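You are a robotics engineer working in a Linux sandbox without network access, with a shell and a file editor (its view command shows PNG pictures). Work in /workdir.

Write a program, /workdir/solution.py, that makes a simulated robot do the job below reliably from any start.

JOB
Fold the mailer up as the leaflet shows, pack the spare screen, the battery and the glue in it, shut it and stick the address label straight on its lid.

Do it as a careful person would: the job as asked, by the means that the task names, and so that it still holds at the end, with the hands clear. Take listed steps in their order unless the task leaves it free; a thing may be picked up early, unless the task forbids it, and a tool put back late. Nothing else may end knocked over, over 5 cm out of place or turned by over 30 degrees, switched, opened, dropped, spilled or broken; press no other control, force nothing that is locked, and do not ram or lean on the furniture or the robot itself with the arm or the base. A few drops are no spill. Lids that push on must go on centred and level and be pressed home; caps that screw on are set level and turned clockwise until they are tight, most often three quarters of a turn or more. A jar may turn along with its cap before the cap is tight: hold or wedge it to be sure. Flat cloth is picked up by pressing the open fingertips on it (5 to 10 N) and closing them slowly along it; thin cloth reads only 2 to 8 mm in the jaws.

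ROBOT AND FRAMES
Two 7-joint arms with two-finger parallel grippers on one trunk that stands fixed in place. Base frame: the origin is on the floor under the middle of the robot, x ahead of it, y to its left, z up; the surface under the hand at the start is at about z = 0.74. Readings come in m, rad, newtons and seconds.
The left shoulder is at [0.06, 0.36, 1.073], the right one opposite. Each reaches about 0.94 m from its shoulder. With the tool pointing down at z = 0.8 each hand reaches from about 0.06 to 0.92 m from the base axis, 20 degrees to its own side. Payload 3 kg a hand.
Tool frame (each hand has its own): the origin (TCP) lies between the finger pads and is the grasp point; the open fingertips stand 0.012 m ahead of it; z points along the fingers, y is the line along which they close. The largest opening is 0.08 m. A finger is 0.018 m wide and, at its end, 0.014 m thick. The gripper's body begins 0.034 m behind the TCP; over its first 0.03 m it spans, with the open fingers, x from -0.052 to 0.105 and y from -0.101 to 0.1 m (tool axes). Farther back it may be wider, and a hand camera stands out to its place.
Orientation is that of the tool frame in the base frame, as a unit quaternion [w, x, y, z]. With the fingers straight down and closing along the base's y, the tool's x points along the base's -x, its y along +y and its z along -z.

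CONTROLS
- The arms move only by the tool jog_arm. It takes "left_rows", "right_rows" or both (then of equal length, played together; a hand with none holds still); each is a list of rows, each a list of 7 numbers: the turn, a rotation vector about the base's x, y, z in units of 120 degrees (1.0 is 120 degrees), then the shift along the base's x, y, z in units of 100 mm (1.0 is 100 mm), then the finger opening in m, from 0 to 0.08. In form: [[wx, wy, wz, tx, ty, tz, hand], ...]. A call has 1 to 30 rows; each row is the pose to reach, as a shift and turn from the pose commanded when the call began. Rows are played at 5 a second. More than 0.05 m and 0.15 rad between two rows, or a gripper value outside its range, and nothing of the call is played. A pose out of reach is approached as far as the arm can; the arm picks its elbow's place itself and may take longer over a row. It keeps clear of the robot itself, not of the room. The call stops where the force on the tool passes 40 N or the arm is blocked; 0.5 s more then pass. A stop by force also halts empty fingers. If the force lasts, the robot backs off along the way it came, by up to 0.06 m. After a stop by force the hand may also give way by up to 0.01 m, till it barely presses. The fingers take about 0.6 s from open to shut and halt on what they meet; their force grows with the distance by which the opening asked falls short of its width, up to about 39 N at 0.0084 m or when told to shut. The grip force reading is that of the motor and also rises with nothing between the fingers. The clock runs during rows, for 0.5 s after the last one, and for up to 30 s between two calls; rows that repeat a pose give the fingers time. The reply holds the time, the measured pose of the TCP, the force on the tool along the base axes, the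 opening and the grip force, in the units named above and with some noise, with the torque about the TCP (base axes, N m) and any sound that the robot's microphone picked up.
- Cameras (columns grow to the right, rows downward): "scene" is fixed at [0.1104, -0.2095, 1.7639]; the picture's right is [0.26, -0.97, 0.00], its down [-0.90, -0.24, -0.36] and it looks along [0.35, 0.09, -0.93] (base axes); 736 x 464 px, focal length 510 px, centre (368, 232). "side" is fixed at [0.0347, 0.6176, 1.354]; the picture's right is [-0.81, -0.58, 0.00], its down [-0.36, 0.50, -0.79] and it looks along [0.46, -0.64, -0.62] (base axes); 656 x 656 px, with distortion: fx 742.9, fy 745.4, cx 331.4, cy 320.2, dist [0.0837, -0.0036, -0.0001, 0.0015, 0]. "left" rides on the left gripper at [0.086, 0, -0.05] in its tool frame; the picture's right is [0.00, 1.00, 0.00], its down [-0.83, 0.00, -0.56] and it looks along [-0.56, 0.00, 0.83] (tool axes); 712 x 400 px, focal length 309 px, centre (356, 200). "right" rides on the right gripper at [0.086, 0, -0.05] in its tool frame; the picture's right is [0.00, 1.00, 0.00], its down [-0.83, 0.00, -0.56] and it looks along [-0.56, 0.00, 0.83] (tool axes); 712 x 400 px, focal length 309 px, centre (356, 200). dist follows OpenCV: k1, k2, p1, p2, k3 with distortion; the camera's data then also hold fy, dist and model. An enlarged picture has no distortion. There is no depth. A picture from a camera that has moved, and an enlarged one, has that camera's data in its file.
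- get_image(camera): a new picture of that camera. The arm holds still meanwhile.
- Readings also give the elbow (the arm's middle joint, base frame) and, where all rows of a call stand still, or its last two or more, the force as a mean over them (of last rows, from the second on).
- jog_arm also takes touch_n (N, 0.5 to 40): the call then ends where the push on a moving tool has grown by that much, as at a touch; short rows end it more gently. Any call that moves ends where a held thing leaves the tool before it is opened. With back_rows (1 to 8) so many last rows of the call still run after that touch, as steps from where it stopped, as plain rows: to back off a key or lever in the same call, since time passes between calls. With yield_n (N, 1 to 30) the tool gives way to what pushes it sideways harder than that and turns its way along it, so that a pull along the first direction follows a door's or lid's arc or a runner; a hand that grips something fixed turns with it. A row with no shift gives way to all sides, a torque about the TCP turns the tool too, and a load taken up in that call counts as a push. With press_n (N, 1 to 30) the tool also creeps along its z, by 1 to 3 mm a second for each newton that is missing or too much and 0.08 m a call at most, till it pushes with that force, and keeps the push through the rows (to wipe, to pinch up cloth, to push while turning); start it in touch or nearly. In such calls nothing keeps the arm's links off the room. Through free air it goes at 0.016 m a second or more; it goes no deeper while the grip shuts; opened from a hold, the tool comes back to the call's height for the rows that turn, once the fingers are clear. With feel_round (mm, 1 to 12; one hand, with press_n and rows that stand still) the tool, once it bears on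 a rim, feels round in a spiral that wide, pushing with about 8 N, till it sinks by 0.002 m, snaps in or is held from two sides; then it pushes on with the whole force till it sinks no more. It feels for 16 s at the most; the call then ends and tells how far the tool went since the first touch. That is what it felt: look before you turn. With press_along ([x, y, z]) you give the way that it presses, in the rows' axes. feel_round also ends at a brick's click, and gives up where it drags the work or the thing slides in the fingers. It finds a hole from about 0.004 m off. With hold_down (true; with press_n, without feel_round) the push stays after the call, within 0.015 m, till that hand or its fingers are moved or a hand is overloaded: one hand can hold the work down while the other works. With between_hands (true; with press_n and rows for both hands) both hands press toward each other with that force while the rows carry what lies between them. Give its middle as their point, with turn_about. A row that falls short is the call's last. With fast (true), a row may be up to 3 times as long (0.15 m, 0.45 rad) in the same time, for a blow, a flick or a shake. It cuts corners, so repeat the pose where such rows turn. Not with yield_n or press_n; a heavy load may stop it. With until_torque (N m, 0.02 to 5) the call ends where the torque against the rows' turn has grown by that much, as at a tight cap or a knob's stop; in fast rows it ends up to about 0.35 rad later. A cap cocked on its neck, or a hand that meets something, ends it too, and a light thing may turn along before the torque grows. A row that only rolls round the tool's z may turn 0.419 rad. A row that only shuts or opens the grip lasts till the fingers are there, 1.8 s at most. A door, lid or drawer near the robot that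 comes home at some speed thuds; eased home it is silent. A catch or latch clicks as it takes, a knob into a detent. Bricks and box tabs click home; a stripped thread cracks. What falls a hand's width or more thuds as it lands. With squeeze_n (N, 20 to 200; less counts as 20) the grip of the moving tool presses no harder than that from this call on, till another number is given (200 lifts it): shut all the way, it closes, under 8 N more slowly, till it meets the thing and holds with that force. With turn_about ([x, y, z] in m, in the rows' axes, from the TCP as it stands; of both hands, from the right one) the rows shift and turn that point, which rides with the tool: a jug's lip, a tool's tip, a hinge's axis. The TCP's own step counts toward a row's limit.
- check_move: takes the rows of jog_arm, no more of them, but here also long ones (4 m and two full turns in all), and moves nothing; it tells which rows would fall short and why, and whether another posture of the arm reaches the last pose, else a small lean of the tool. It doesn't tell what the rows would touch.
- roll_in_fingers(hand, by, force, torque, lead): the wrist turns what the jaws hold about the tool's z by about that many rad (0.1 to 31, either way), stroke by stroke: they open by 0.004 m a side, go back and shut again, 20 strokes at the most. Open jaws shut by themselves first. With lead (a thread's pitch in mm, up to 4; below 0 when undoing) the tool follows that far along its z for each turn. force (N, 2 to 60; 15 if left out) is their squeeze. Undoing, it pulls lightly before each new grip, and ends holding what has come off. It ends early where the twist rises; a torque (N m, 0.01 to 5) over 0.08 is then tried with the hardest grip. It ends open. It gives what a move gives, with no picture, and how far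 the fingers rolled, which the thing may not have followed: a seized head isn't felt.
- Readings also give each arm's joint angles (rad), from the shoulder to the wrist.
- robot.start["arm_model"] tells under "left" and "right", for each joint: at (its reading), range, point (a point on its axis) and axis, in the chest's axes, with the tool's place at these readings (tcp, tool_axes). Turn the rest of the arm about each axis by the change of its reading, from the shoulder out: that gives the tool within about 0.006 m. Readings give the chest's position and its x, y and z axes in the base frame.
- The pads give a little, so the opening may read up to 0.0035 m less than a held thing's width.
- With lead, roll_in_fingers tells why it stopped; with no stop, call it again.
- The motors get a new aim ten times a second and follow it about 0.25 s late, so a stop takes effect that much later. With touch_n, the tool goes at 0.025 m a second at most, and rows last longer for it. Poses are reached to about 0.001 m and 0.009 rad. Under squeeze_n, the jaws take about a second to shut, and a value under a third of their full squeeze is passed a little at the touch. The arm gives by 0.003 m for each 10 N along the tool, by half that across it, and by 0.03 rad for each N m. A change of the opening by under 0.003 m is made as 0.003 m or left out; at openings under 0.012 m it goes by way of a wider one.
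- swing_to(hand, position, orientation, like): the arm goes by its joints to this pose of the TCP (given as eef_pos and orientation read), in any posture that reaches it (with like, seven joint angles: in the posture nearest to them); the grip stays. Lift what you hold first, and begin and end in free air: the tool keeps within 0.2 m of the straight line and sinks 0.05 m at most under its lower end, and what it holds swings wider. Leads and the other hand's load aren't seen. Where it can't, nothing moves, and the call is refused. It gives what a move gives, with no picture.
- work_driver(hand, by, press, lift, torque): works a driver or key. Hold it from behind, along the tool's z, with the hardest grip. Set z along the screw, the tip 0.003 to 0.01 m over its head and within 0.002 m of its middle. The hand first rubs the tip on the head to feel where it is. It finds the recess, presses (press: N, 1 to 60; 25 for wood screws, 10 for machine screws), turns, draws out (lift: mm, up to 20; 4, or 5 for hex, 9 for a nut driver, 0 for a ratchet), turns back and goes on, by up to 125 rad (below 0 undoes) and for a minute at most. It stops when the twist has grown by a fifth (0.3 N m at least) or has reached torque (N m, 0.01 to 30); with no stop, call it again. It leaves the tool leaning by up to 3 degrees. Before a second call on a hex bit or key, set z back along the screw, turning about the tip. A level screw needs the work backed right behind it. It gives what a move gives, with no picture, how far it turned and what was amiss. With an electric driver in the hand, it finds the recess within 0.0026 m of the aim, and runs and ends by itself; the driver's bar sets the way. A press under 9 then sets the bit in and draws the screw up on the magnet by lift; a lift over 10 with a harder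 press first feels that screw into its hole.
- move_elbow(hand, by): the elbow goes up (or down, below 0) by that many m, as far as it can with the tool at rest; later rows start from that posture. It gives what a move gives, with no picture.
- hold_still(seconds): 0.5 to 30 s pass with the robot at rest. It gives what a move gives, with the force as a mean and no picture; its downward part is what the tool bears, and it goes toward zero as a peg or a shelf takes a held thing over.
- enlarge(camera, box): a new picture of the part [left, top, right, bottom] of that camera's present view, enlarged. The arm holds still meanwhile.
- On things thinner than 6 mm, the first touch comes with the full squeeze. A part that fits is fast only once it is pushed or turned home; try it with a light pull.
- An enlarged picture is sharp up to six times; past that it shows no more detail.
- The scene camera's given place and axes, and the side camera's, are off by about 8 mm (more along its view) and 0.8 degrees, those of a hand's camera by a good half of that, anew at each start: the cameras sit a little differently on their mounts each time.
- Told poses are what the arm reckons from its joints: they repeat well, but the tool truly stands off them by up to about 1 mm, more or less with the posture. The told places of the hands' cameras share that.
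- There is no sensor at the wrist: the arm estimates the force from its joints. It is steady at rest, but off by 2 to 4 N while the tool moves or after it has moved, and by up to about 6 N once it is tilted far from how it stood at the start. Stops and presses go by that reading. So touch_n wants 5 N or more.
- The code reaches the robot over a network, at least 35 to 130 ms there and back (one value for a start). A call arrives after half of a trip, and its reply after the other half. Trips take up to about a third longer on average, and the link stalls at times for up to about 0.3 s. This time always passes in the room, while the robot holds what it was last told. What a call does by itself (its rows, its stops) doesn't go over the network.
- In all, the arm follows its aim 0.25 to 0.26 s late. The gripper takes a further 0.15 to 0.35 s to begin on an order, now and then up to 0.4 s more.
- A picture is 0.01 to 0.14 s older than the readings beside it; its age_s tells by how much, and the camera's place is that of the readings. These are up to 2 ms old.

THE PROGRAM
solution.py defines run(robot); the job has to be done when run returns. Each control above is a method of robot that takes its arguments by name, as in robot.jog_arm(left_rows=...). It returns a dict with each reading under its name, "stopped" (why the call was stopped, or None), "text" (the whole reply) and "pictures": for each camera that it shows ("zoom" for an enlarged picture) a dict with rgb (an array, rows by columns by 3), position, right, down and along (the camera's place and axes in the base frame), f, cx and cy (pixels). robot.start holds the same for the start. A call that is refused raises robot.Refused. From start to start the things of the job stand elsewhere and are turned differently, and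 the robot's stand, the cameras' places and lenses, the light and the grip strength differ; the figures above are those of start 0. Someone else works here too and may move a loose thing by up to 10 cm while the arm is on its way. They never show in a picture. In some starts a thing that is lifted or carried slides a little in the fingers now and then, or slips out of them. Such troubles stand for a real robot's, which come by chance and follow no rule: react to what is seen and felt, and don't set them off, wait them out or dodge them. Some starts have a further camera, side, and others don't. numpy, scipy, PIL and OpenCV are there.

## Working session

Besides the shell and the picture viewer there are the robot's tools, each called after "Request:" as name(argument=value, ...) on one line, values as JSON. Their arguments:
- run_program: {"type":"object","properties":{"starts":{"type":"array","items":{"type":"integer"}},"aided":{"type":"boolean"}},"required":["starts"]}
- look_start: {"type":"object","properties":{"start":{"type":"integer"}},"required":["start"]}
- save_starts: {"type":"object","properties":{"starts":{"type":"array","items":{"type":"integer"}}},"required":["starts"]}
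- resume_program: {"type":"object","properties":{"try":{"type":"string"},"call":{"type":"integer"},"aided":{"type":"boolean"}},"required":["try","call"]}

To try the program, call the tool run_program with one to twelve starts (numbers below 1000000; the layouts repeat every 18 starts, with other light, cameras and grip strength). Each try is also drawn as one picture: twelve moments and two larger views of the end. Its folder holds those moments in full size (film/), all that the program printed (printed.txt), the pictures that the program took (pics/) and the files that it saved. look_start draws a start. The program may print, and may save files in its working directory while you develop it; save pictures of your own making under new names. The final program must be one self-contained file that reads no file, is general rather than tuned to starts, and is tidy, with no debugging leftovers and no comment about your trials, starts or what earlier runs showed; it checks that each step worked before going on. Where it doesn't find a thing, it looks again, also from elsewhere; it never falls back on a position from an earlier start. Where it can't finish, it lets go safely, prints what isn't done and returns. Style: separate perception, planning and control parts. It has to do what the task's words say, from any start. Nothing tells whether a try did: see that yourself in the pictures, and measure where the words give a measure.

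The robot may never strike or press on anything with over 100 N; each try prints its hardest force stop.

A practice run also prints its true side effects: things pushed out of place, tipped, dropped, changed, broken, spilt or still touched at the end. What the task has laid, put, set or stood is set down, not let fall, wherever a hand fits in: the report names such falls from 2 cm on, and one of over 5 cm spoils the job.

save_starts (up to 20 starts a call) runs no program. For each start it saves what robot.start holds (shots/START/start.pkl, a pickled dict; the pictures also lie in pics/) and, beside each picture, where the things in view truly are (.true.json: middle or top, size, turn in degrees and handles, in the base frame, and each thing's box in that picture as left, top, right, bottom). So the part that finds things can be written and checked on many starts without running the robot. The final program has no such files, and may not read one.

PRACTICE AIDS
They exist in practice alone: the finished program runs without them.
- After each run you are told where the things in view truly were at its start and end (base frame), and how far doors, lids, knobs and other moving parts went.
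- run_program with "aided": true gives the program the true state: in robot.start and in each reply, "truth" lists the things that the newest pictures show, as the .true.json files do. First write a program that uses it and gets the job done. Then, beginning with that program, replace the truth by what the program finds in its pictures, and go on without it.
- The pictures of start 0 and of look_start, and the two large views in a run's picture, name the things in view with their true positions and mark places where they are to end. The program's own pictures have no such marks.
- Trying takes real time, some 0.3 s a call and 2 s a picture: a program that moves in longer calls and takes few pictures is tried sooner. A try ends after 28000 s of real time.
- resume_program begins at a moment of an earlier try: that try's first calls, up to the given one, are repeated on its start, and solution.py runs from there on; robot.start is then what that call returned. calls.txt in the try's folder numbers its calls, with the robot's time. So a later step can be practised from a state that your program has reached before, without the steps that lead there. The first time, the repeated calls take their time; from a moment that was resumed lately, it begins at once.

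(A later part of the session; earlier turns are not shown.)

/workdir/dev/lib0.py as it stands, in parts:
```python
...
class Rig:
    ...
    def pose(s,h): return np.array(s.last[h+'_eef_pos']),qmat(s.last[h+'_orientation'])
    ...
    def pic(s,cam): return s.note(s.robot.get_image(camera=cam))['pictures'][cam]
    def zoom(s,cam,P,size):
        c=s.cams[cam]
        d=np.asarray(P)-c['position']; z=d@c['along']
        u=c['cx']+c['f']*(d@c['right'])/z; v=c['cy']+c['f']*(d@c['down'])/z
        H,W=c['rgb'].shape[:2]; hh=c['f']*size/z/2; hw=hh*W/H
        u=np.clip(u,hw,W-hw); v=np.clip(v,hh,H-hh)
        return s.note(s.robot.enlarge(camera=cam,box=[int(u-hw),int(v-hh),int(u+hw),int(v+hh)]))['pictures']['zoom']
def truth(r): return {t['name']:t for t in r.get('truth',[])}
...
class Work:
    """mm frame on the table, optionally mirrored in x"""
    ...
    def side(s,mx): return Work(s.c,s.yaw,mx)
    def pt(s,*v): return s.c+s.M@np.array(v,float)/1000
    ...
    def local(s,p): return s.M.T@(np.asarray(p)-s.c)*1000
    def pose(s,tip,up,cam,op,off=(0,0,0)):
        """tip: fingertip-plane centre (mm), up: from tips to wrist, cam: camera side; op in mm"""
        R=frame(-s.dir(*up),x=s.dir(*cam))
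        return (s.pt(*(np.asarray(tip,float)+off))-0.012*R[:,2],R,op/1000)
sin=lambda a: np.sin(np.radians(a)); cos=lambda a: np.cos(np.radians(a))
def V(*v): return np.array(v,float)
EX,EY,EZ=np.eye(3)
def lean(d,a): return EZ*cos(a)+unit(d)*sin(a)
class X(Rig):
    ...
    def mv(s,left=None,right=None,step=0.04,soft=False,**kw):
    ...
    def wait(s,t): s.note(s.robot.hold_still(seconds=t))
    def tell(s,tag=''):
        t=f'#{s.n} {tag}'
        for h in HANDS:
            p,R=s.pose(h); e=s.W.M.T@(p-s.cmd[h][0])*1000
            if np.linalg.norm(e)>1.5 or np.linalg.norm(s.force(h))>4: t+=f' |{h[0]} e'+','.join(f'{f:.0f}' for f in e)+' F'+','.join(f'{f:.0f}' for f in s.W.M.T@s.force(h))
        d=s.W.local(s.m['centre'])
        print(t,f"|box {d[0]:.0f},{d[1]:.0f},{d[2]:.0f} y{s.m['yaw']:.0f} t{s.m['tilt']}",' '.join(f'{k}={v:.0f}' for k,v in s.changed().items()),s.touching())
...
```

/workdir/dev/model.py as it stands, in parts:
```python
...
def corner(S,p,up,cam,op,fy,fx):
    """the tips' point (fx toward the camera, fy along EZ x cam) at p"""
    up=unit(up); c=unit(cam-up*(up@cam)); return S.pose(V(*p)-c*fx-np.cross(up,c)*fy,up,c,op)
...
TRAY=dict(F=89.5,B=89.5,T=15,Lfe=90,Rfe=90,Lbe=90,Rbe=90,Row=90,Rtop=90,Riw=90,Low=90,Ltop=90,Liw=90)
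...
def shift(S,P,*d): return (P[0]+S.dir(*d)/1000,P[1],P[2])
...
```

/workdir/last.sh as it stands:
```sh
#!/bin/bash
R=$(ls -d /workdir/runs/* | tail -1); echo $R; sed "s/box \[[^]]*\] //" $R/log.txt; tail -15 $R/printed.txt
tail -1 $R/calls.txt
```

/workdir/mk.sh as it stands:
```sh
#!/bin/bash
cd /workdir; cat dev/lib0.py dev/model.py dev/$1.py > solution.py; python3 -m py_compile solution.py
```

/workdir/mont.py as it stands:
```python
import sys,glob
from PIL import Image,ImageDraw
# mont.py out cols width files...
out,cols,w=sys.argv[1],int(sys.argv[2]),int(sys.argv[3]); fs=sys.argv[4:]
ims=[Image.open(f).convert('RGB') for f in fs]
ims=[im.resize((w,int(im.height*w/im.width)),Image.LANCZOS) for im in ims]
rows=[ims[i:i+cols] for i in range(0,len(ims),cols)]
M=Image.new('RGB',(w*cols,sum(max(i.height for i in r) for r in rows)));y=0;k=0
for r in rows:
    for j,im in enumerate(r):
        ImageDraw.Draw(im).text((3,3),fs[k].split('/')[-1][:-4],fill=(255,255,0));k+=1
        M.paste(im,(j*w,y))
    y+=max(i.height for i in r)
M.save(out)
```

View /tmp/m.png

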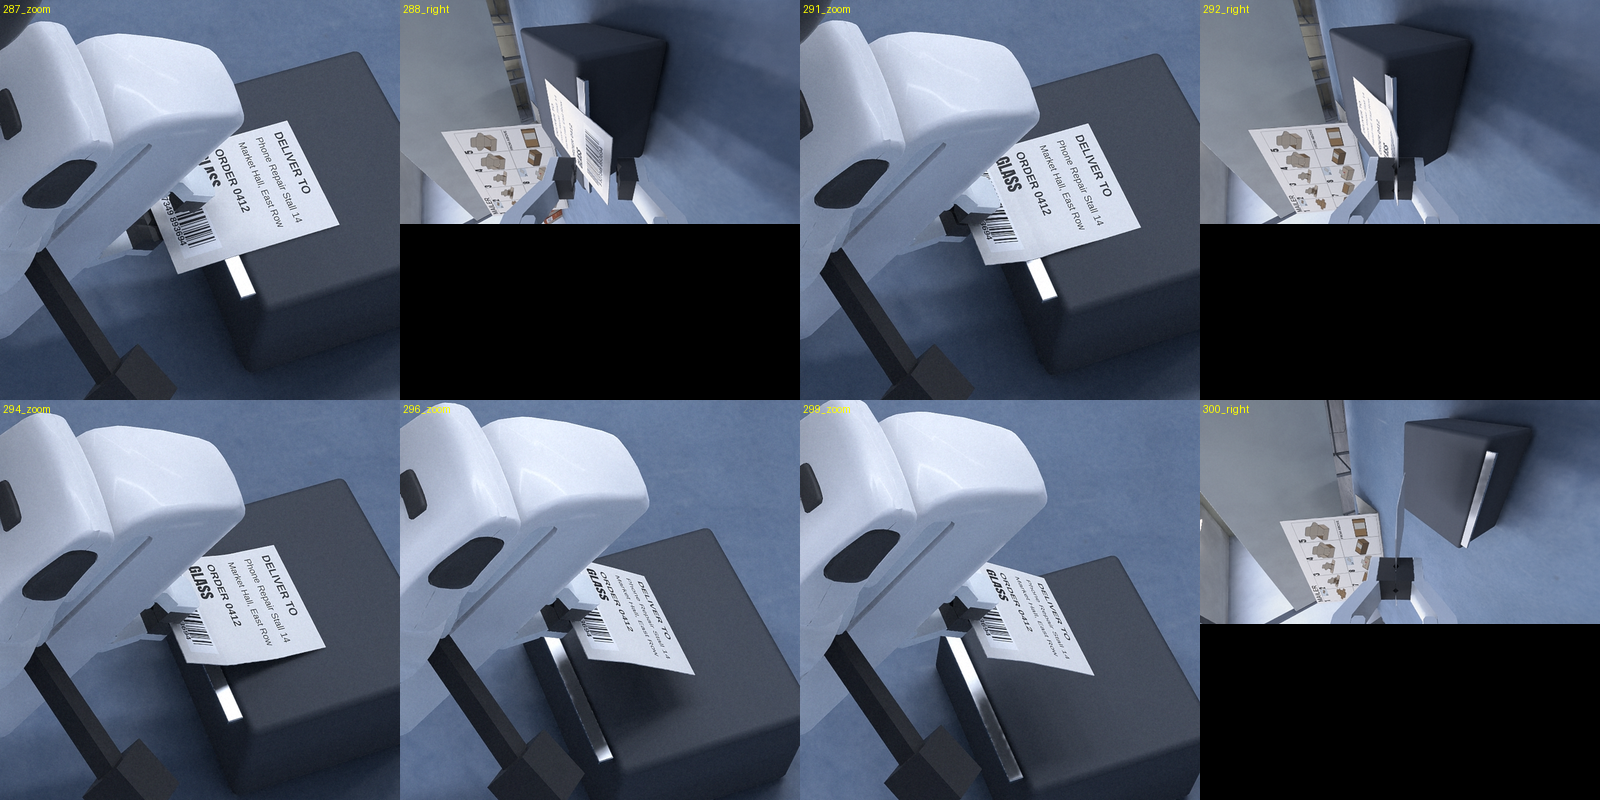

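```bash
cd /workdir; cat > dev/w13.py <<'E'
def lab(F,y,z,phi,op,x=0,cam=EX): return F.pose((x,y,z),V(0,-cos(phi),sin(phi)),cam,op)
def main(robot):
    g=X(robot,14); W=Work((0.447,0.078),np.radians(-84)); g.W=W; L,R=W.side(-1),W.side(1); phi=35; g.cmd['right'][2]=0
    g.A.update({**TRAY,'LID':91,'T':88,'Lwing':92,'Rwing':92})
    def lt(tag):
        g.zoom('scene',W.pt(0,0,70),0.16); t=truth(g.reply).get('address label')
        g.tell((tag,g.last['right_opening'],t and (W.local(t['centre']).round(),t['yaw'],t['tilt'],t['foot_top_z'])))
    g.mv(left=[W.pose((-330,60,160),EZ,-EX,0)])
    g.mv(right=[lab(W,-13,170,phi,0),lab(W,-13,125,phi,0)]); lt('above')
    g.mv(right=[lab(W,-14,112,phi,0)],step=0.003); lt('touch')
    g.mv(right=[lab(W,-23,98,phi,0)],step=0.003); lt('lay')
    g.mv(right=[lab(W,-29,80,phi,0)],step=0.003); lt('laid'); g.pic('right')
    g.mv(right=[lab(W,-29+2.3,80+3.3,phi,8)],step=0.003); g.wait(0.5); lt('open'); g.pic('right')
    g.mv(right=[lab(W,-50,83,phi,8)],step=0.003); lt('back'); g.pic('right')
    g.mv(right=[lab(W,-70,100,phi,8)]); lt('away'); g.pic('right')
E
./mk.sh w13
```

```text
(no output)
```

Request:
resume_program(try="091_start14", call=237, aided=true)

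```text
start 14: the program ran to its end; ended at 620 s after 21 calls; force stops 0; side effects: none; picture: runs/092_start14/film.png
truly, at the start (base frame, m): mailer middle [0.449, 0.106, 0.741], turned -86.0 degrees; spare screen middle [0.583, 0.398, 0.748], turned -55.0 degrees; mailer inside top [0.453, 0.106, 0.743], turned -86.0 degrees; battery middle [0.48, 0.523, 0.748], turned -6.0 degrees; glue middle [0.7, 0.265, 0.749], turned -145.0 degrees; address label middle [0.588, -0.326, 0.815], turned -82.0 degrees; mailer left inner wall middle [0.435, 0.297, 0.741], turned to -0.0 degrees (shut 90.0, open 0.0); label feeder middle [0.628, -0.32, 0.777], turned -82.0 degrees; mailer right lid wing middle [0.616, 0.017, 0.741], turned to 0.0 degrees (shut 90.0, open 0.0); mailer left wall top middle [0.437, 0.262, 0.741], turned to -0.0 degrees (shut 90.0, open 0.0); mailer right back ear middle [0.536, 0.005, 0.741], turned to 0.0 degrees (shut 90.0, open 0.0); mailer left outer wall middle [0.44, 0.226, 0.741], turned to -0.0 degrees (shut 90.0, open 0.0); mailer right inner wall middle [0.463, -0.086, 0.741], turned to -0.0 degrees (shut 90.0, open 0.0); mailer left back ear middle [0.521, 0.217, 0.741], turned to 0.0 degrees (shut 90.0, open 0.0); mailer right wall top middle [0.46, -0.051, 0.741], turned to -0.0 degrees (shut 90.0, open 0.0); mailer right outer wall middle [0.457, -0.015, 0.741], turned to -0.0 degrees (shut 90.0, open 0.0)
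truly, at the end (base frame, m): mailer middle [0.427, 0.078, 0.741], turned -82.0 degrees; address label middle [0.43, 0.078, 0.807], turned -82.0 degrees; mailer front wall middle [0.378, 0.071, 0.774], turned to 89.3 degrees (shut 90.0, open 0.0); mailer lid middle [0.428, 0.078, 0.805], turned to 91.3 degrees (shut 90.0, open 0.0); mailer tuck flap middle [0.381, 0.071, 0.774], turned to 88.3 degrees (shut 90.0, open 0.0); mailer left wall top middle [0.416, 0.162, 0.807], turned to 84.4 degrees (shut 90.0, open 0.0); mailer right wall top middle [0.439, -0.007, 0.807], turned to 83.3 degrees (shut 90.0, open 0.0); mailer left front ear middle [0.388, 0.158, 0.773], turned to 89.4 degrees (shut 90.0, open 0.0); mailer left lid wing middle [0.419, 0.153, 0.781], turned to 93.2 degrees (shut 90.0, open 0.0); mailer right lid wing middle [0.44, 0.002, 0.781], turned to 92.0 degrees (shut 90.0, open 0.0); mailer left inner wall middle [0.416, 0.158, 0.776], turned to 94.9 degrees (shut 90.0, open 0.0); mailer right inner wall middle [0.438, -0.003, 0.776], turned to 96.0 degrees (shut 90.0, open 0.0); mailer left outer wall middle [0.415, 0.165, 0.774], turned to 89.6 degrees (shut 90.0, open 0.0); mailer right outer wall middle [0.439, -0.01, 0.774], turned to 89.6 degrees (shut 90.0, open 0.0); mailer back wall middle [0.475, 0.084, 0.774], turned to 91.1 degrees (shut 90.0, open 0.0)
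truly, parts that move: mailer left inner wall turns from 90 (shut) to 0 (open) degrees: -0 at the start, -0 to 94.9 on the way, 94.9 at the end; mailer right lid wing turns from 90 (shut) to 0 (open) degrees: 0 at the start, 0 to 92 on the way, 92 at the end; mailer left wall top turns from 90 (shut) to 0 (open) degrees: -0 at the start, -0 to 84.4 on the way, 84.4 at the end; mailer right back ear turns from 90 (shut) to 0 (open) degrees: 0 at the start, 0 to 0 on the way, 0 at the end; mailer left outer wall turns from 90 (shut) to 0 (open) degrees: -0 at the start, -0 to 89.6 on the way, 89.6 at the end; mailer right inner wall turns from 90 (shut) to 0 (open) degrees: -0 at the start, -0 to 96 on the way, 96 at the end; mailer left back ear turns from 90 (shut) to 0 (open) degrees: 0 at the start, 0 to 0 on the way, 0 at the end; mailer right wall top turns from 90 (shut) to 0 (open) degrees: -0 at the start, -0 to 83.3 on the way, 83.3 at the end
```

```bash
cd /workdir; ./last.sh | cut -c1-250 | tail -12; python3 mont.py /tmp/m.png 4 400 runs/092*/pics/*.png
```

```text
/workdir/runs/092_start14
#4 ('above', 0.0004, (array([  0.,  13., 104.]), -84.0, 40, [0.818, 0.871])) |box 0,0,1 y-84 t0 Ltop=84 Low=90 Liw=95 Lwing=93 LID=91 F=89 T=88 B=91 Rtop=83 Row=90 Riw=96 Rwing=92 Lfe=89 Rfe=90 Lbe=90 Rbe=90 
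#6 ('touch', 0.0004, (array([-1., 13., 93.]), -84.0, 37, [0.807, 0.858])) |box 0,0,1 y-84 t0  
#8 ('lay', 0.0004, (array([-0.,  8., 86.]), -84.0, 24, [0.808, 0.844])) |box 0,0,1 y-84 t0  
#10 ('laid', 0.0004, (array([-1.,  3., 77.]), -84.0, 1, [0.808, 0.826])) |box -0,-1,1 y-84 t0  
#14 ('open', 0.0084, (array([-1.,  3., 77.]), -84.0, 0, [0.808, 0.825])) |box -0,-1,1 y-84 t0  
#17 ('back', 0.0084, (array([ -2., -16.,  76.]), -82.0, 12, [0.808, 0.824])) |box -2,-20,1 y-82 t0  
#20 ('away', 0.0084, (array([ -2., -17.,  67.]), -82.0, 4, [0.804, 0.809])) |box -2,-20,1 y-82 t0  
258 619.7 s get_image
```

View /tmp/m.png

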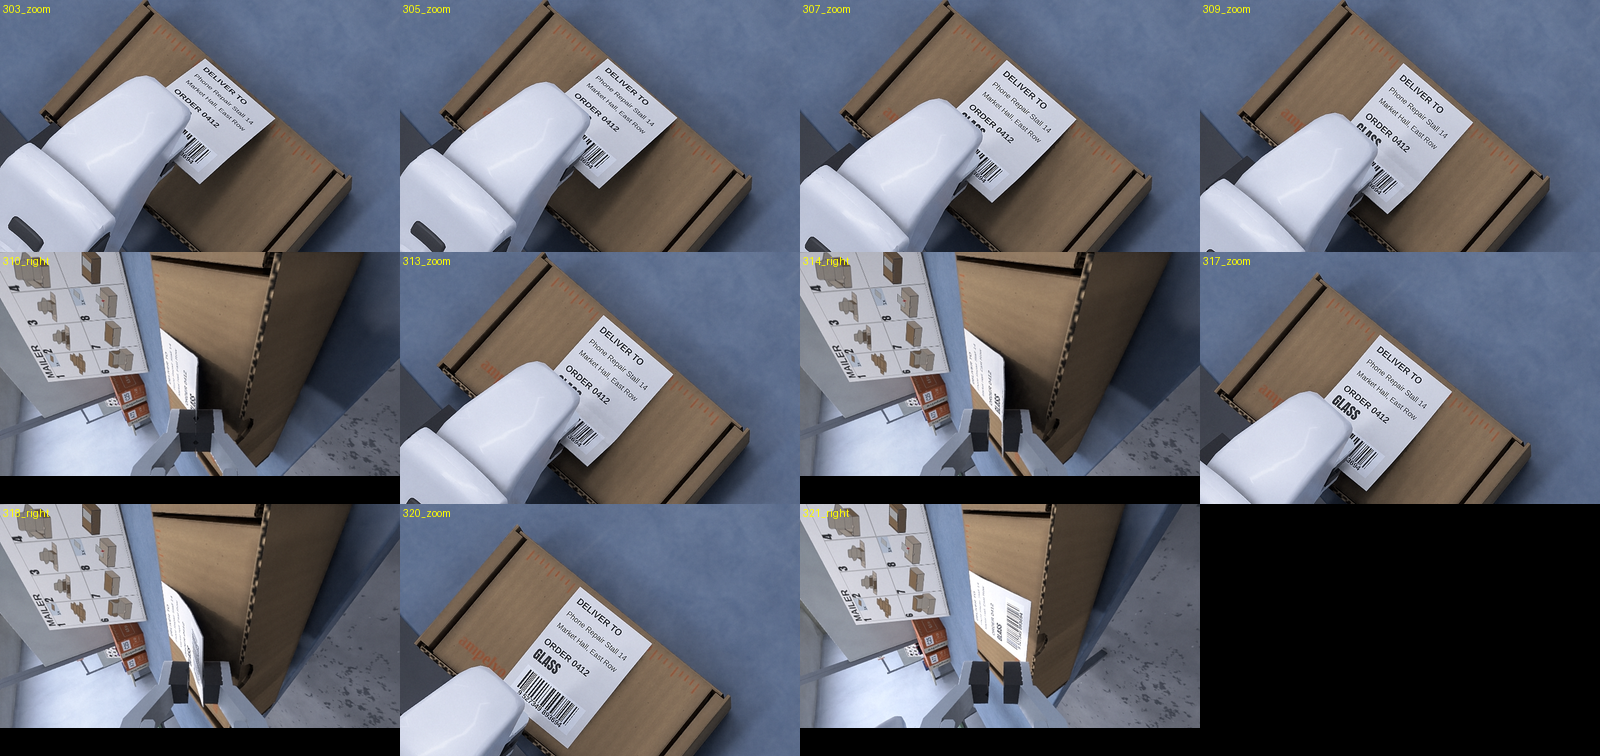

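```bash
cd /workdir; cat > dev/w14.py <<'E'
def lab(F,y,z,phi,op,x=0,cam=EX): return F.pose((x,y,z),V(0,-cos(phi),sin(phi)),cam,op)
def main(robot):
    g=X(robot,14); W=Work((0.447,0.078),np.radians(-84)); g.W=W; L,R=W.side(-1),W.side(1); phi=35; g.cmd['right'][2]=0
    g.A.update({**TRAY,'LID':91,'T':88,'Lwing':92,'Rwing':92})
    def lt(tag):
        g.zoom('scene',W.pt(0,0,70),0.16); t=truth(g.reply).get('address label')
        g.tell((tag,g.last['right_opening'],t and (W.local(t['centre']).round(),t['yaw'],t['tilt'],t['foot_top_z'])))
    pin=lambda z: corner(L,(0,30,z),V(0.6,0.35,1),EY,0,-13.3,8.5)
    g.mv(left=[shift(L,pin(150),80,0,0),pin(85)]); g.mv(left=[pin(61)],step=0.003); lt('pinned'); g.pic('right')
    g.mv(right=[lab(W,-29+2.3,80+3.3,phi,8)],step=0.003); g.wait(0.5); lt('open')
    g.mv(right=[lab(W,-50,83,phi,8)],step=0.003); lt('back'); g.pic('right')
    g.mv(right=[lab(W,-70,100,phi,8)]); lt('away'); g.pic('right')
    g.mv(left=[pin(90),shift(L,pin(150),150,0,0)]); lt('free')
    P=lambda y,z: W.pose((0,y,z),EZ,-EY,16)
    g.mv(right=[lab(W,-70,150,phi,8),P(33,130),P(33,75)])
    for y in (34,17,0,-17,-33):
        g.mv(right=[P(y,72)]); g.mv(right=[P(y,62)],step=0.004); g.tell(y); g.mv(right=[P(y,74)])
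    g.mv(right=[P(0,130),shift(R,P(0,150),200,0,0)]); lt('pressed')
    g.mv(right=[W.pose((110,0,75),lean(EX,30),EX,80)]); g.cams['right']=g.pic('right'); g.zoom('right',W.pt(0,0,66),0.07)
E
./mk.sh w14
```

```text
(no output)
```

Request:
resume_program(try="092_start14", call=246, aided=true)

```text
start 14: the program crashed; ended at 615 s after 1 calls; force stops 0; side effects: order label is still touched; picture: runs/093_start14/film.png
truly, at the start (base frame, m): mailer middle [0.449, 0.106, 0.741], turned -86.0 degrees; spare screen middle [0.583, 0.398, 0.748], turned -55.0 degrees; mailer inside top [0.453, 0.106, 0.743], turned -86.0 degrees; battery middle [0.48, 0.523, 0.748], turned -6.0 degrees; glue middle [0.7, 0.265, 0.749], turned -145.0 degrees; address label middle [0.588, -0.326, 0.815], turned -82.0 degrees; mailer left inner wall middle [0.435, 0.297, 0.741], turned to -0.0 degrees (shut 90.0, open 0.0); label feeder middle [0.628, -0.32, 0.777], turned -82.0 degrees; mailer right lid wing middle [0.616, 0.017, 0.741], turned to 0.0 degrees (shut 90.0, open 0.0); mailer left wall top middle [0.437, 0.262, 0.741], turned to -0.0 degrees (shut 90.0, open 0.0); mailer right back ear middle [0.536, 0.005, 0.741], turned to 0.0 degrees (shut 90.0, open 0.0); mailer left outer wall middle [0.44, 0.226, 0.741], turned to -0.0 degrees (shut 90.0, open 0.0); mailer right inner wall middle [0.463, -0.086, 0.741], turned to -0.0 degrees (shut 90.0, open 0.0); mailer left back ear middle [0.521, 0.217, 0.741], turned to 0.0 degrees (shut 90.0, open 0.0); mailer right wall top middle [0.46, -0.051, 0.741], turned to -0.0 degrees (shut 90.0, open 0.0); mailer right outer wall middle [0.457, -0.015, 0.741], turned to -0.0 degrees (shut 90.0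, open 0.0)
truly, at the end (base frame, m): address label middle [0.45, 0.079, 0.817], turned -84.0 degrees; mailer lid middle [0.446, 0.078, 0.804], turned to 91.3 degrees (shut 90.0, open 0.0); mailer tuck flap middle [0.4, 0.074, 0.773], turned to 88.3 degrees (shut 90.0, open 0.0); mailer front wall middle [0.397, 0.073, 0.774], turned to 89.3 degrees (shut 90.0, open 0.0); mailer right wall top middle [0.454, -0.006, 0.807], turned to 83.3 degrees (shut 90.0, open 0.0); mailer left wall top middle [0.437, 0.163, 0.807], turned to 84.4 degrees (shut 90.0, open 0.0); mailer right lid wing middle [0.455, 0.003, 0.781], turned to 92.0 degrees (shut 90.0, open 0.0); mailer left lid wing middle [0.44, 0.154, 0.781], turned to 93.2 degrees (shut 90.0, open 0.0); mailer back wall middle [0.494, 0.083, 0.774], turned to 91.1 degrees (shut 90.0, open 0.0); mailer right front ear middle [0.426, -0.009, 0.773], turned to 89.4 degrees (shut 90.0, open 0.0); mailer right inner wall middle [0.454, -0.003, 0.776], turned to 96.0 degrees (shut 90.0, open 0.0); mailer left inner wall middle [0.438, 0.159, 0.776], turned to 94.9 degrees (shut 90.0, open 0.0); mailer right outer wall middle [0.454, -0.01, 0.774], turned to 89.6 degrees (shut 90.0, open 0.0); mailer left outer wall middle [0.437, 0.166, 0.774], turned to 89.6 degrees (shut 90.0, open 0.0)
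truly, parts that move: mailer left inner wall turns from 90 (shut) to 0 (open) degrees: -0 at the start, -0 to 94.9 on the way, 94.9 at the end; mailer right lid wing turns from 90 (shut) to 0 (open) degrees: 0 at the start, 0 to 92 on the way, 92 at the end; mailer left wall top turns from 90 (shut) to 0 (open) degrees: -0 at the start, -0 to 84.4 on the way, 84.4 at the end; mailer right back ear turns from 90 (shut) to 0 (open) degrees: 0 at the start, 0 to 0 on the way, 0 at the end; mailer left outer wall turns from 90 (shut) to 0 (open) degrees: -0 at the start, -0 to 89.6 on the way, 89.6 at the end; mailer right inner wall turns from 90 (shut) to 0 (open) degrees: -0 at the start, -0 to 96 on the way, 96 at the end; mailer left back ear turns from 90 (shut) to 0 (open) degrees: 0 at the start, 0 to 0 on the way, 0 at the end; mailer right wall top turns from 90 (shut) to 0 (open) degrees: -0 at the start, -0 to 83.3 on the way, 83.3 at the end
Traceback (most recent call last):
  File "solution.py", line 163, in run
    try: main(robot)
         ~~~~^^^^^^^
  File "solution.py", line 320, in main
    g=X(robot,14); W=Work((0.447,0.078),np.radians(-84)); g.W=W; L,R=W.side(-1),W.side(1); phi=35; g.cmd['right'][2]=0
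  File "solution.py", line 108, in __init__
    super().__init__(robot); s0=pickle.load(open(f'/workdir/shots/{start}/start.pkl','rb')); s.cams=s0['pictures']; s.arms=s0['arm_model']; s.A={}; s.seen(s.last); s.locate()
                                                                                                                                                                    ~~~~~~~~^^
  File "solution.py", line 131, in locate
    s.W=Work(s.m['centre'],np.radians(s.m['yaw'])); return s.W
             ^^^
AttributeError: 'X' object has no attribute 'm'. Did you mean: 'mv'?
```

```bash
cd /workdir; ./last.sh | cut -c1-250 | tail -16; python3 mont.py /tmp/m.png 4 400 runs/093*/pics/*.png
```

```text
  File "<frozen runpy>", line 88, in _run_code
  File "solution.py", line 163, in run
    try: main(robot)
         ~~~~^^^^^^^
  File "solution.py", line 320, in main
    g=X(robot,14); W=Work((0.447,0.078),np.radians(-84)); g.W=W; L,R=W.side(-1),W.side(1); phi=35; g.cmd['right'][2]=0
  File "solution.py", line 108, in __init__
    super().__init__(robot); s0=pickle.load(open(f'/workdir/shots/{start}/start.pkl','rb')); s.cams=s0['pictures']; s.arms=s0['arm_model']; s.A={}; s.seen(s.last); s.locate()
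                                                                                                                                                                    ~~~~~~~~^^
  File "solution.py", line 131, in locate
    s.W=Work(s.m['centre'],np.radians(s.m['yaw'])); return s.W
             ^^^
AttributeError: 'X' object has no attribute 'm'. Did you mean: 'mv'?
247 615.0 s hold_stillTraceback (most recent call last):
  File "/workdir/mont.py", line 5, in <module>
    ims=[Image.open(f).convert('RGB') for f in fs]
         ~~~~~~~~~~^^^
    fp = builtins.open(filename, "rb")
FileNotFoundError: [Errno 2] No such file or directory: 'runs/093*/pics/*.png'
```

View /tmp/m.png

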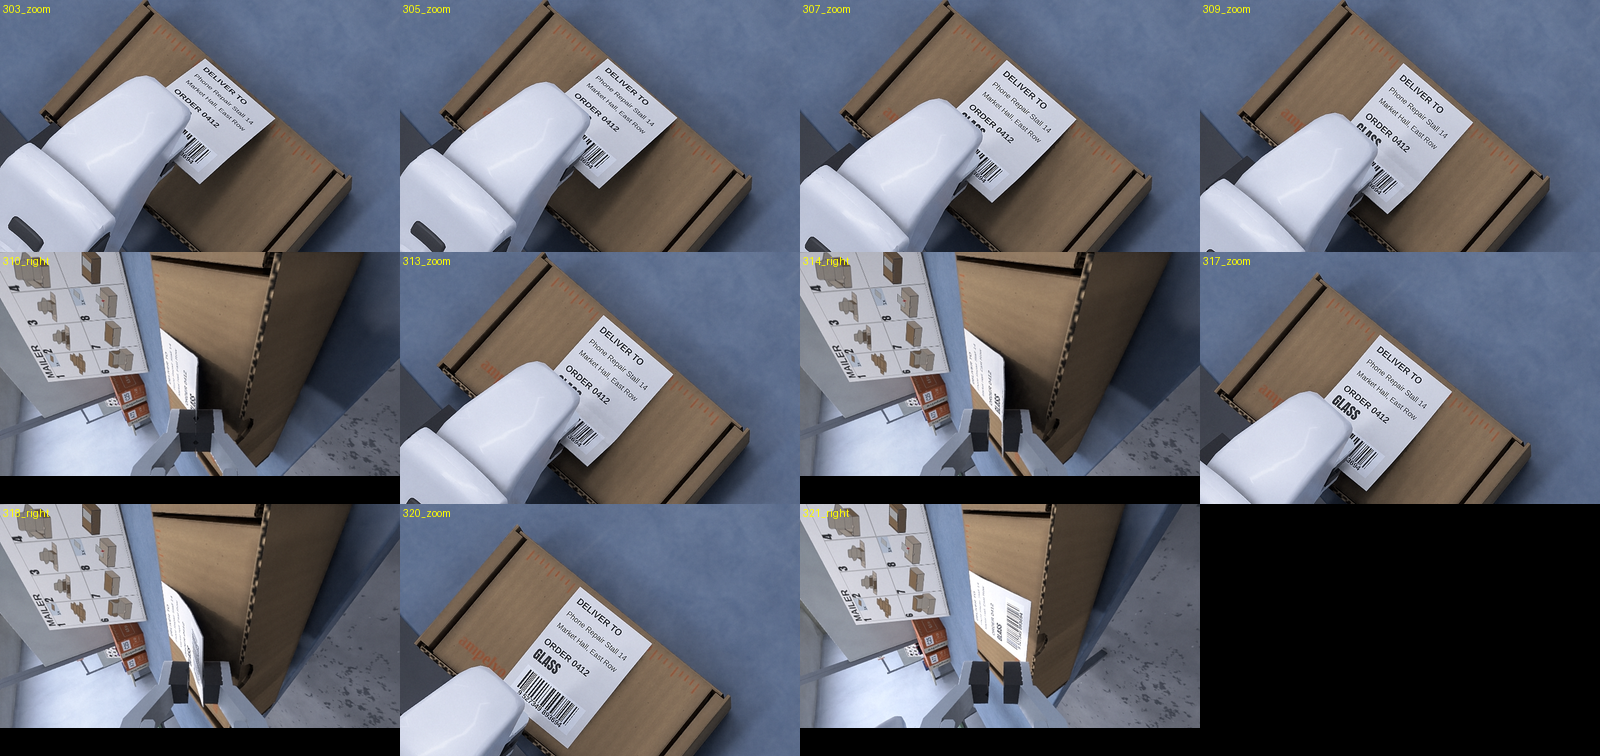

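```bash
cd /workdir; sed -i "s/s.A={}; s.seen(s.last); s.locate()/s.A={}; s.m={'centre':[0.446,0.078,0.741],'yaw':-84,'tilt':0}; s.seen(s.last); s.locate()/" dev/lib0.py; ./mk.sh w14
```

```text
(no output)
```

Request:
resume_program(try="092_start14", call=246, aided=true)

```text
start 14: the program ran to its end; ended at 631 s after 18 calls; force stops 0; side effects: none; picture: runs/094_start14/film.png
truly, at the start (base frame, m): mailer middle [0.449, 0.106, 0.741], turned -86.0 degrees; spare screen middle [0.583, 0.398, 0.748], turned -55.0 degrees; mailer inside top [0.453, 0.106, 0.743], turned -86.0 degrees; battery middle [0.48, 0.523, 0.748], turned -6.0 degrees; glue middle [0.7, 0.265, 0.749], turned -145.0 degrees; address label middle [0.588, -0.326, 0.815], turned -82.0 degrees; mailer left inner wall middle [0.435, 0.297, 0.741], turned to -0.0 degrees (shut 90.0, open 0.0); label feeder middle [0.628, -0.32, 0.777], turned -82.0 degrees; mailer right lid wing middle [0.616, 0.017, 0.741], turned to 0.0 degrees (shut 90.0, open 0.0); mailer left wall top middle [0.437, 0.262, 0.741], turned to -0.0 degrees (shut 90.0, open 0.0); mailer right back ear middle [0.536, 0.005, 0.741], turned to 0.0 degrees (shut 90.0, open 0.0); mailer left outer wall middle [0.44, 0.226, 0.741], turned to -0.0 degrees (shut 90.0, open 0.0); mailer right inner wall middle [0.463, -0.086, 0.741], turned to -0.0 degrees (shut 90.0, open 0.0); mailer left back ear middle [0.521, 0.217, 0.741], turned to 0.0 degrees (shut 90.0, open 0.0); mailer right wall top middle [0.46, -0.051, 0.741], turned to -0.0 degrees (shut 90.0, open 0.0); mailer right outer wall middle [0.457, -0.015, 0.741], turned to -0.0 degrees (shut 90.0, open 0.0)
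truly, at the end (base frame, m): mailer middle [0.446, 0.078, 0.741], turned -84.0 degrees; address label middle [0.448, 0.078, 0.806], turned -84.0 degrees; mailer lid middle [0.446, 0.078, 0.804], turned to 91.5 degrees (shut 90.0, open 0.0); mailer front wall middle [0.397, 0.073, 0.774], turned to 89.3 degrees (shut 90.0, open 0.0); mailer tuck flap middle [0.4, 0.074, 0.773], turned to 88.1 degrees (shut 90.0, open 0.0); mailer left wall top middle [0.437, 0.163, 0.807], turned to 84.3 degrees (shut 90.0, open 0.0); mailer right wall top middle [0.454, -0.007, 0.807], turned to 83.2 degrees (shut 90.0, open 0.0); mailer right lid wing middle [0.455, 0.003, 0.781], turned to 92.0 degrees (shut 90.0, open 0.0); mailer left lid wing middle [0.44, 0.154, 0.781], turned to 93.2 degrees (shut 90.0, open 0.0); mailer left outer wall middle [0.437, 0.166, 0.774], turned to 89.6 degrees (shut 90.0, open 0.0); mailer left inner wall middle [0.438, 0.159, 0.776], turned to 95.0 degrees (shut 90.0, open 0.0); mailer right inner wall middle [0.454, -0.003, 0.776], turned to 96.1 degrees (shut 90.0, open 0.0); mailer back wall middle [0.494, 0.083, 0.774], turned to 91.1 degrees (shut 90.0, open 0.0); mailer right outer wall middle [0.454, -0.01, 0.774], turned to 89.6 degrees (shut 90.0, open 0.0)
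truly, parts that move: mailer left inner wall turns from 90 (shut) to 0 (open) degrees: -0 at the start, -0 to 95 on the way, 95 at the end; mailer right lid wing turns from 90 (shut) to 0 (open) degrees: 0 at the start, 0 to 92 on the way, 92 at the end; mailer left wall top turns from 90 (shut) to 0 (open) degrees: -0 at the start, -0 to 84.4 on the way, 84.3 at the end; mailer right back ear turns from 90 (shut) to 0 (open) degrees: 0 at the start, 0 to 0 on the way, 0 at the end; mailer left outer wall turns from 90 (shut) to 0 (open) degrees: -0 at the start, -0 to 89.7 on the way, 89.6 at the end; mailer right inner wall turns from 90 (shut) to 0 (open) degrees: -0 at the start, -0 to 96.1 on the way, 96.1 at the end; mailer left back ear turns from 90 (shut) to 0 (open) degrees: 0 at the start, 0 to 0 on the way, 0 at the end; mailer right wall top turns from 90 (shut) to 0 (open) degrees: -0 at the start, -0 to 83.3 on the way, 83.2 at the end
```

```bash
cd /workdir; ./last.sh | cut -c1-250 | tail -16; python3 mont.py /tmp/m.png 4 400 runs/094*/pics/*.png
```

```text
/workdir/runs/094_start14
#4 ('pinned', 0.0004, (array([-1.,  3., 76.]), -84.0, 3, [0.807, 0.825])) |l e1,1,6 F-4,-3,18 |box -0,-1,2 y-84 t0 LID=90 T=89 F=89 Rtop=83 Ltop=84 Rwing=92 B=91 Rfe=89 Riw=96 Liw=95 Row=90 Low=90 Lfe=89 Lbe=90 Rbe=90 Lwing=93 [l slab/Low:-2 slab/Lto
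#8 ('open', 0.0084, (array([-1.,  4., 76.]), -84.0, 1, [0.806, 0.826])) |l e1,1,6 F-4,-2,17 |box -0,-1,1 y-84 t0  [l slab/Low:-2 slab/Ltop:-1 slab/B:-0 LID:0 slab/Lbe:1 slab/Liw:2] [arms l7/hand:42]
#10 ('back', 0.0084, (array([ 0.,  1., 66.]), -84.0, 1, [0.805, 0.808])) |l e1,1,6 F-4,-3,17 |box -0,-1,1 y-84 t0  [l slab/Low:-2 slab/Ltop:-1 slab/B:-0 LID:0 slab/Lbe:1 slab/Liw:2]
#13 ('away', 0.0084, (array([ 0.,  1., 66.]), -84.0, 1, [0.805, 0.808])) |l e1,1,6 F-4,-2,17 |box -0,-1,1 y-84 t0  [l slab/Low:-2 slab/Ltop:-1 slab/B:-0 LID:0 slab/Lbe:1 slab/Liw:2]
#16 ('free', 0.0084, (array([ 0.,  1., 66.]), -84.0, 3, [0.804, 0.809])) |l e0,-0,-0 F-3,-3,-0 |box -0,-1,1 y-84 t0  
     > right hand out of reach, approached as far as the arm can: row 6 (row 6: joint 5, 6 at its end (1 is at the shoulder); short by 0.004 m and 0.07 rad)
#17 ABORT |r e1,-84,66 F1,-1,-0 |box -0,-1,1 y-84 t0  
264 631.4 s enlarge
```

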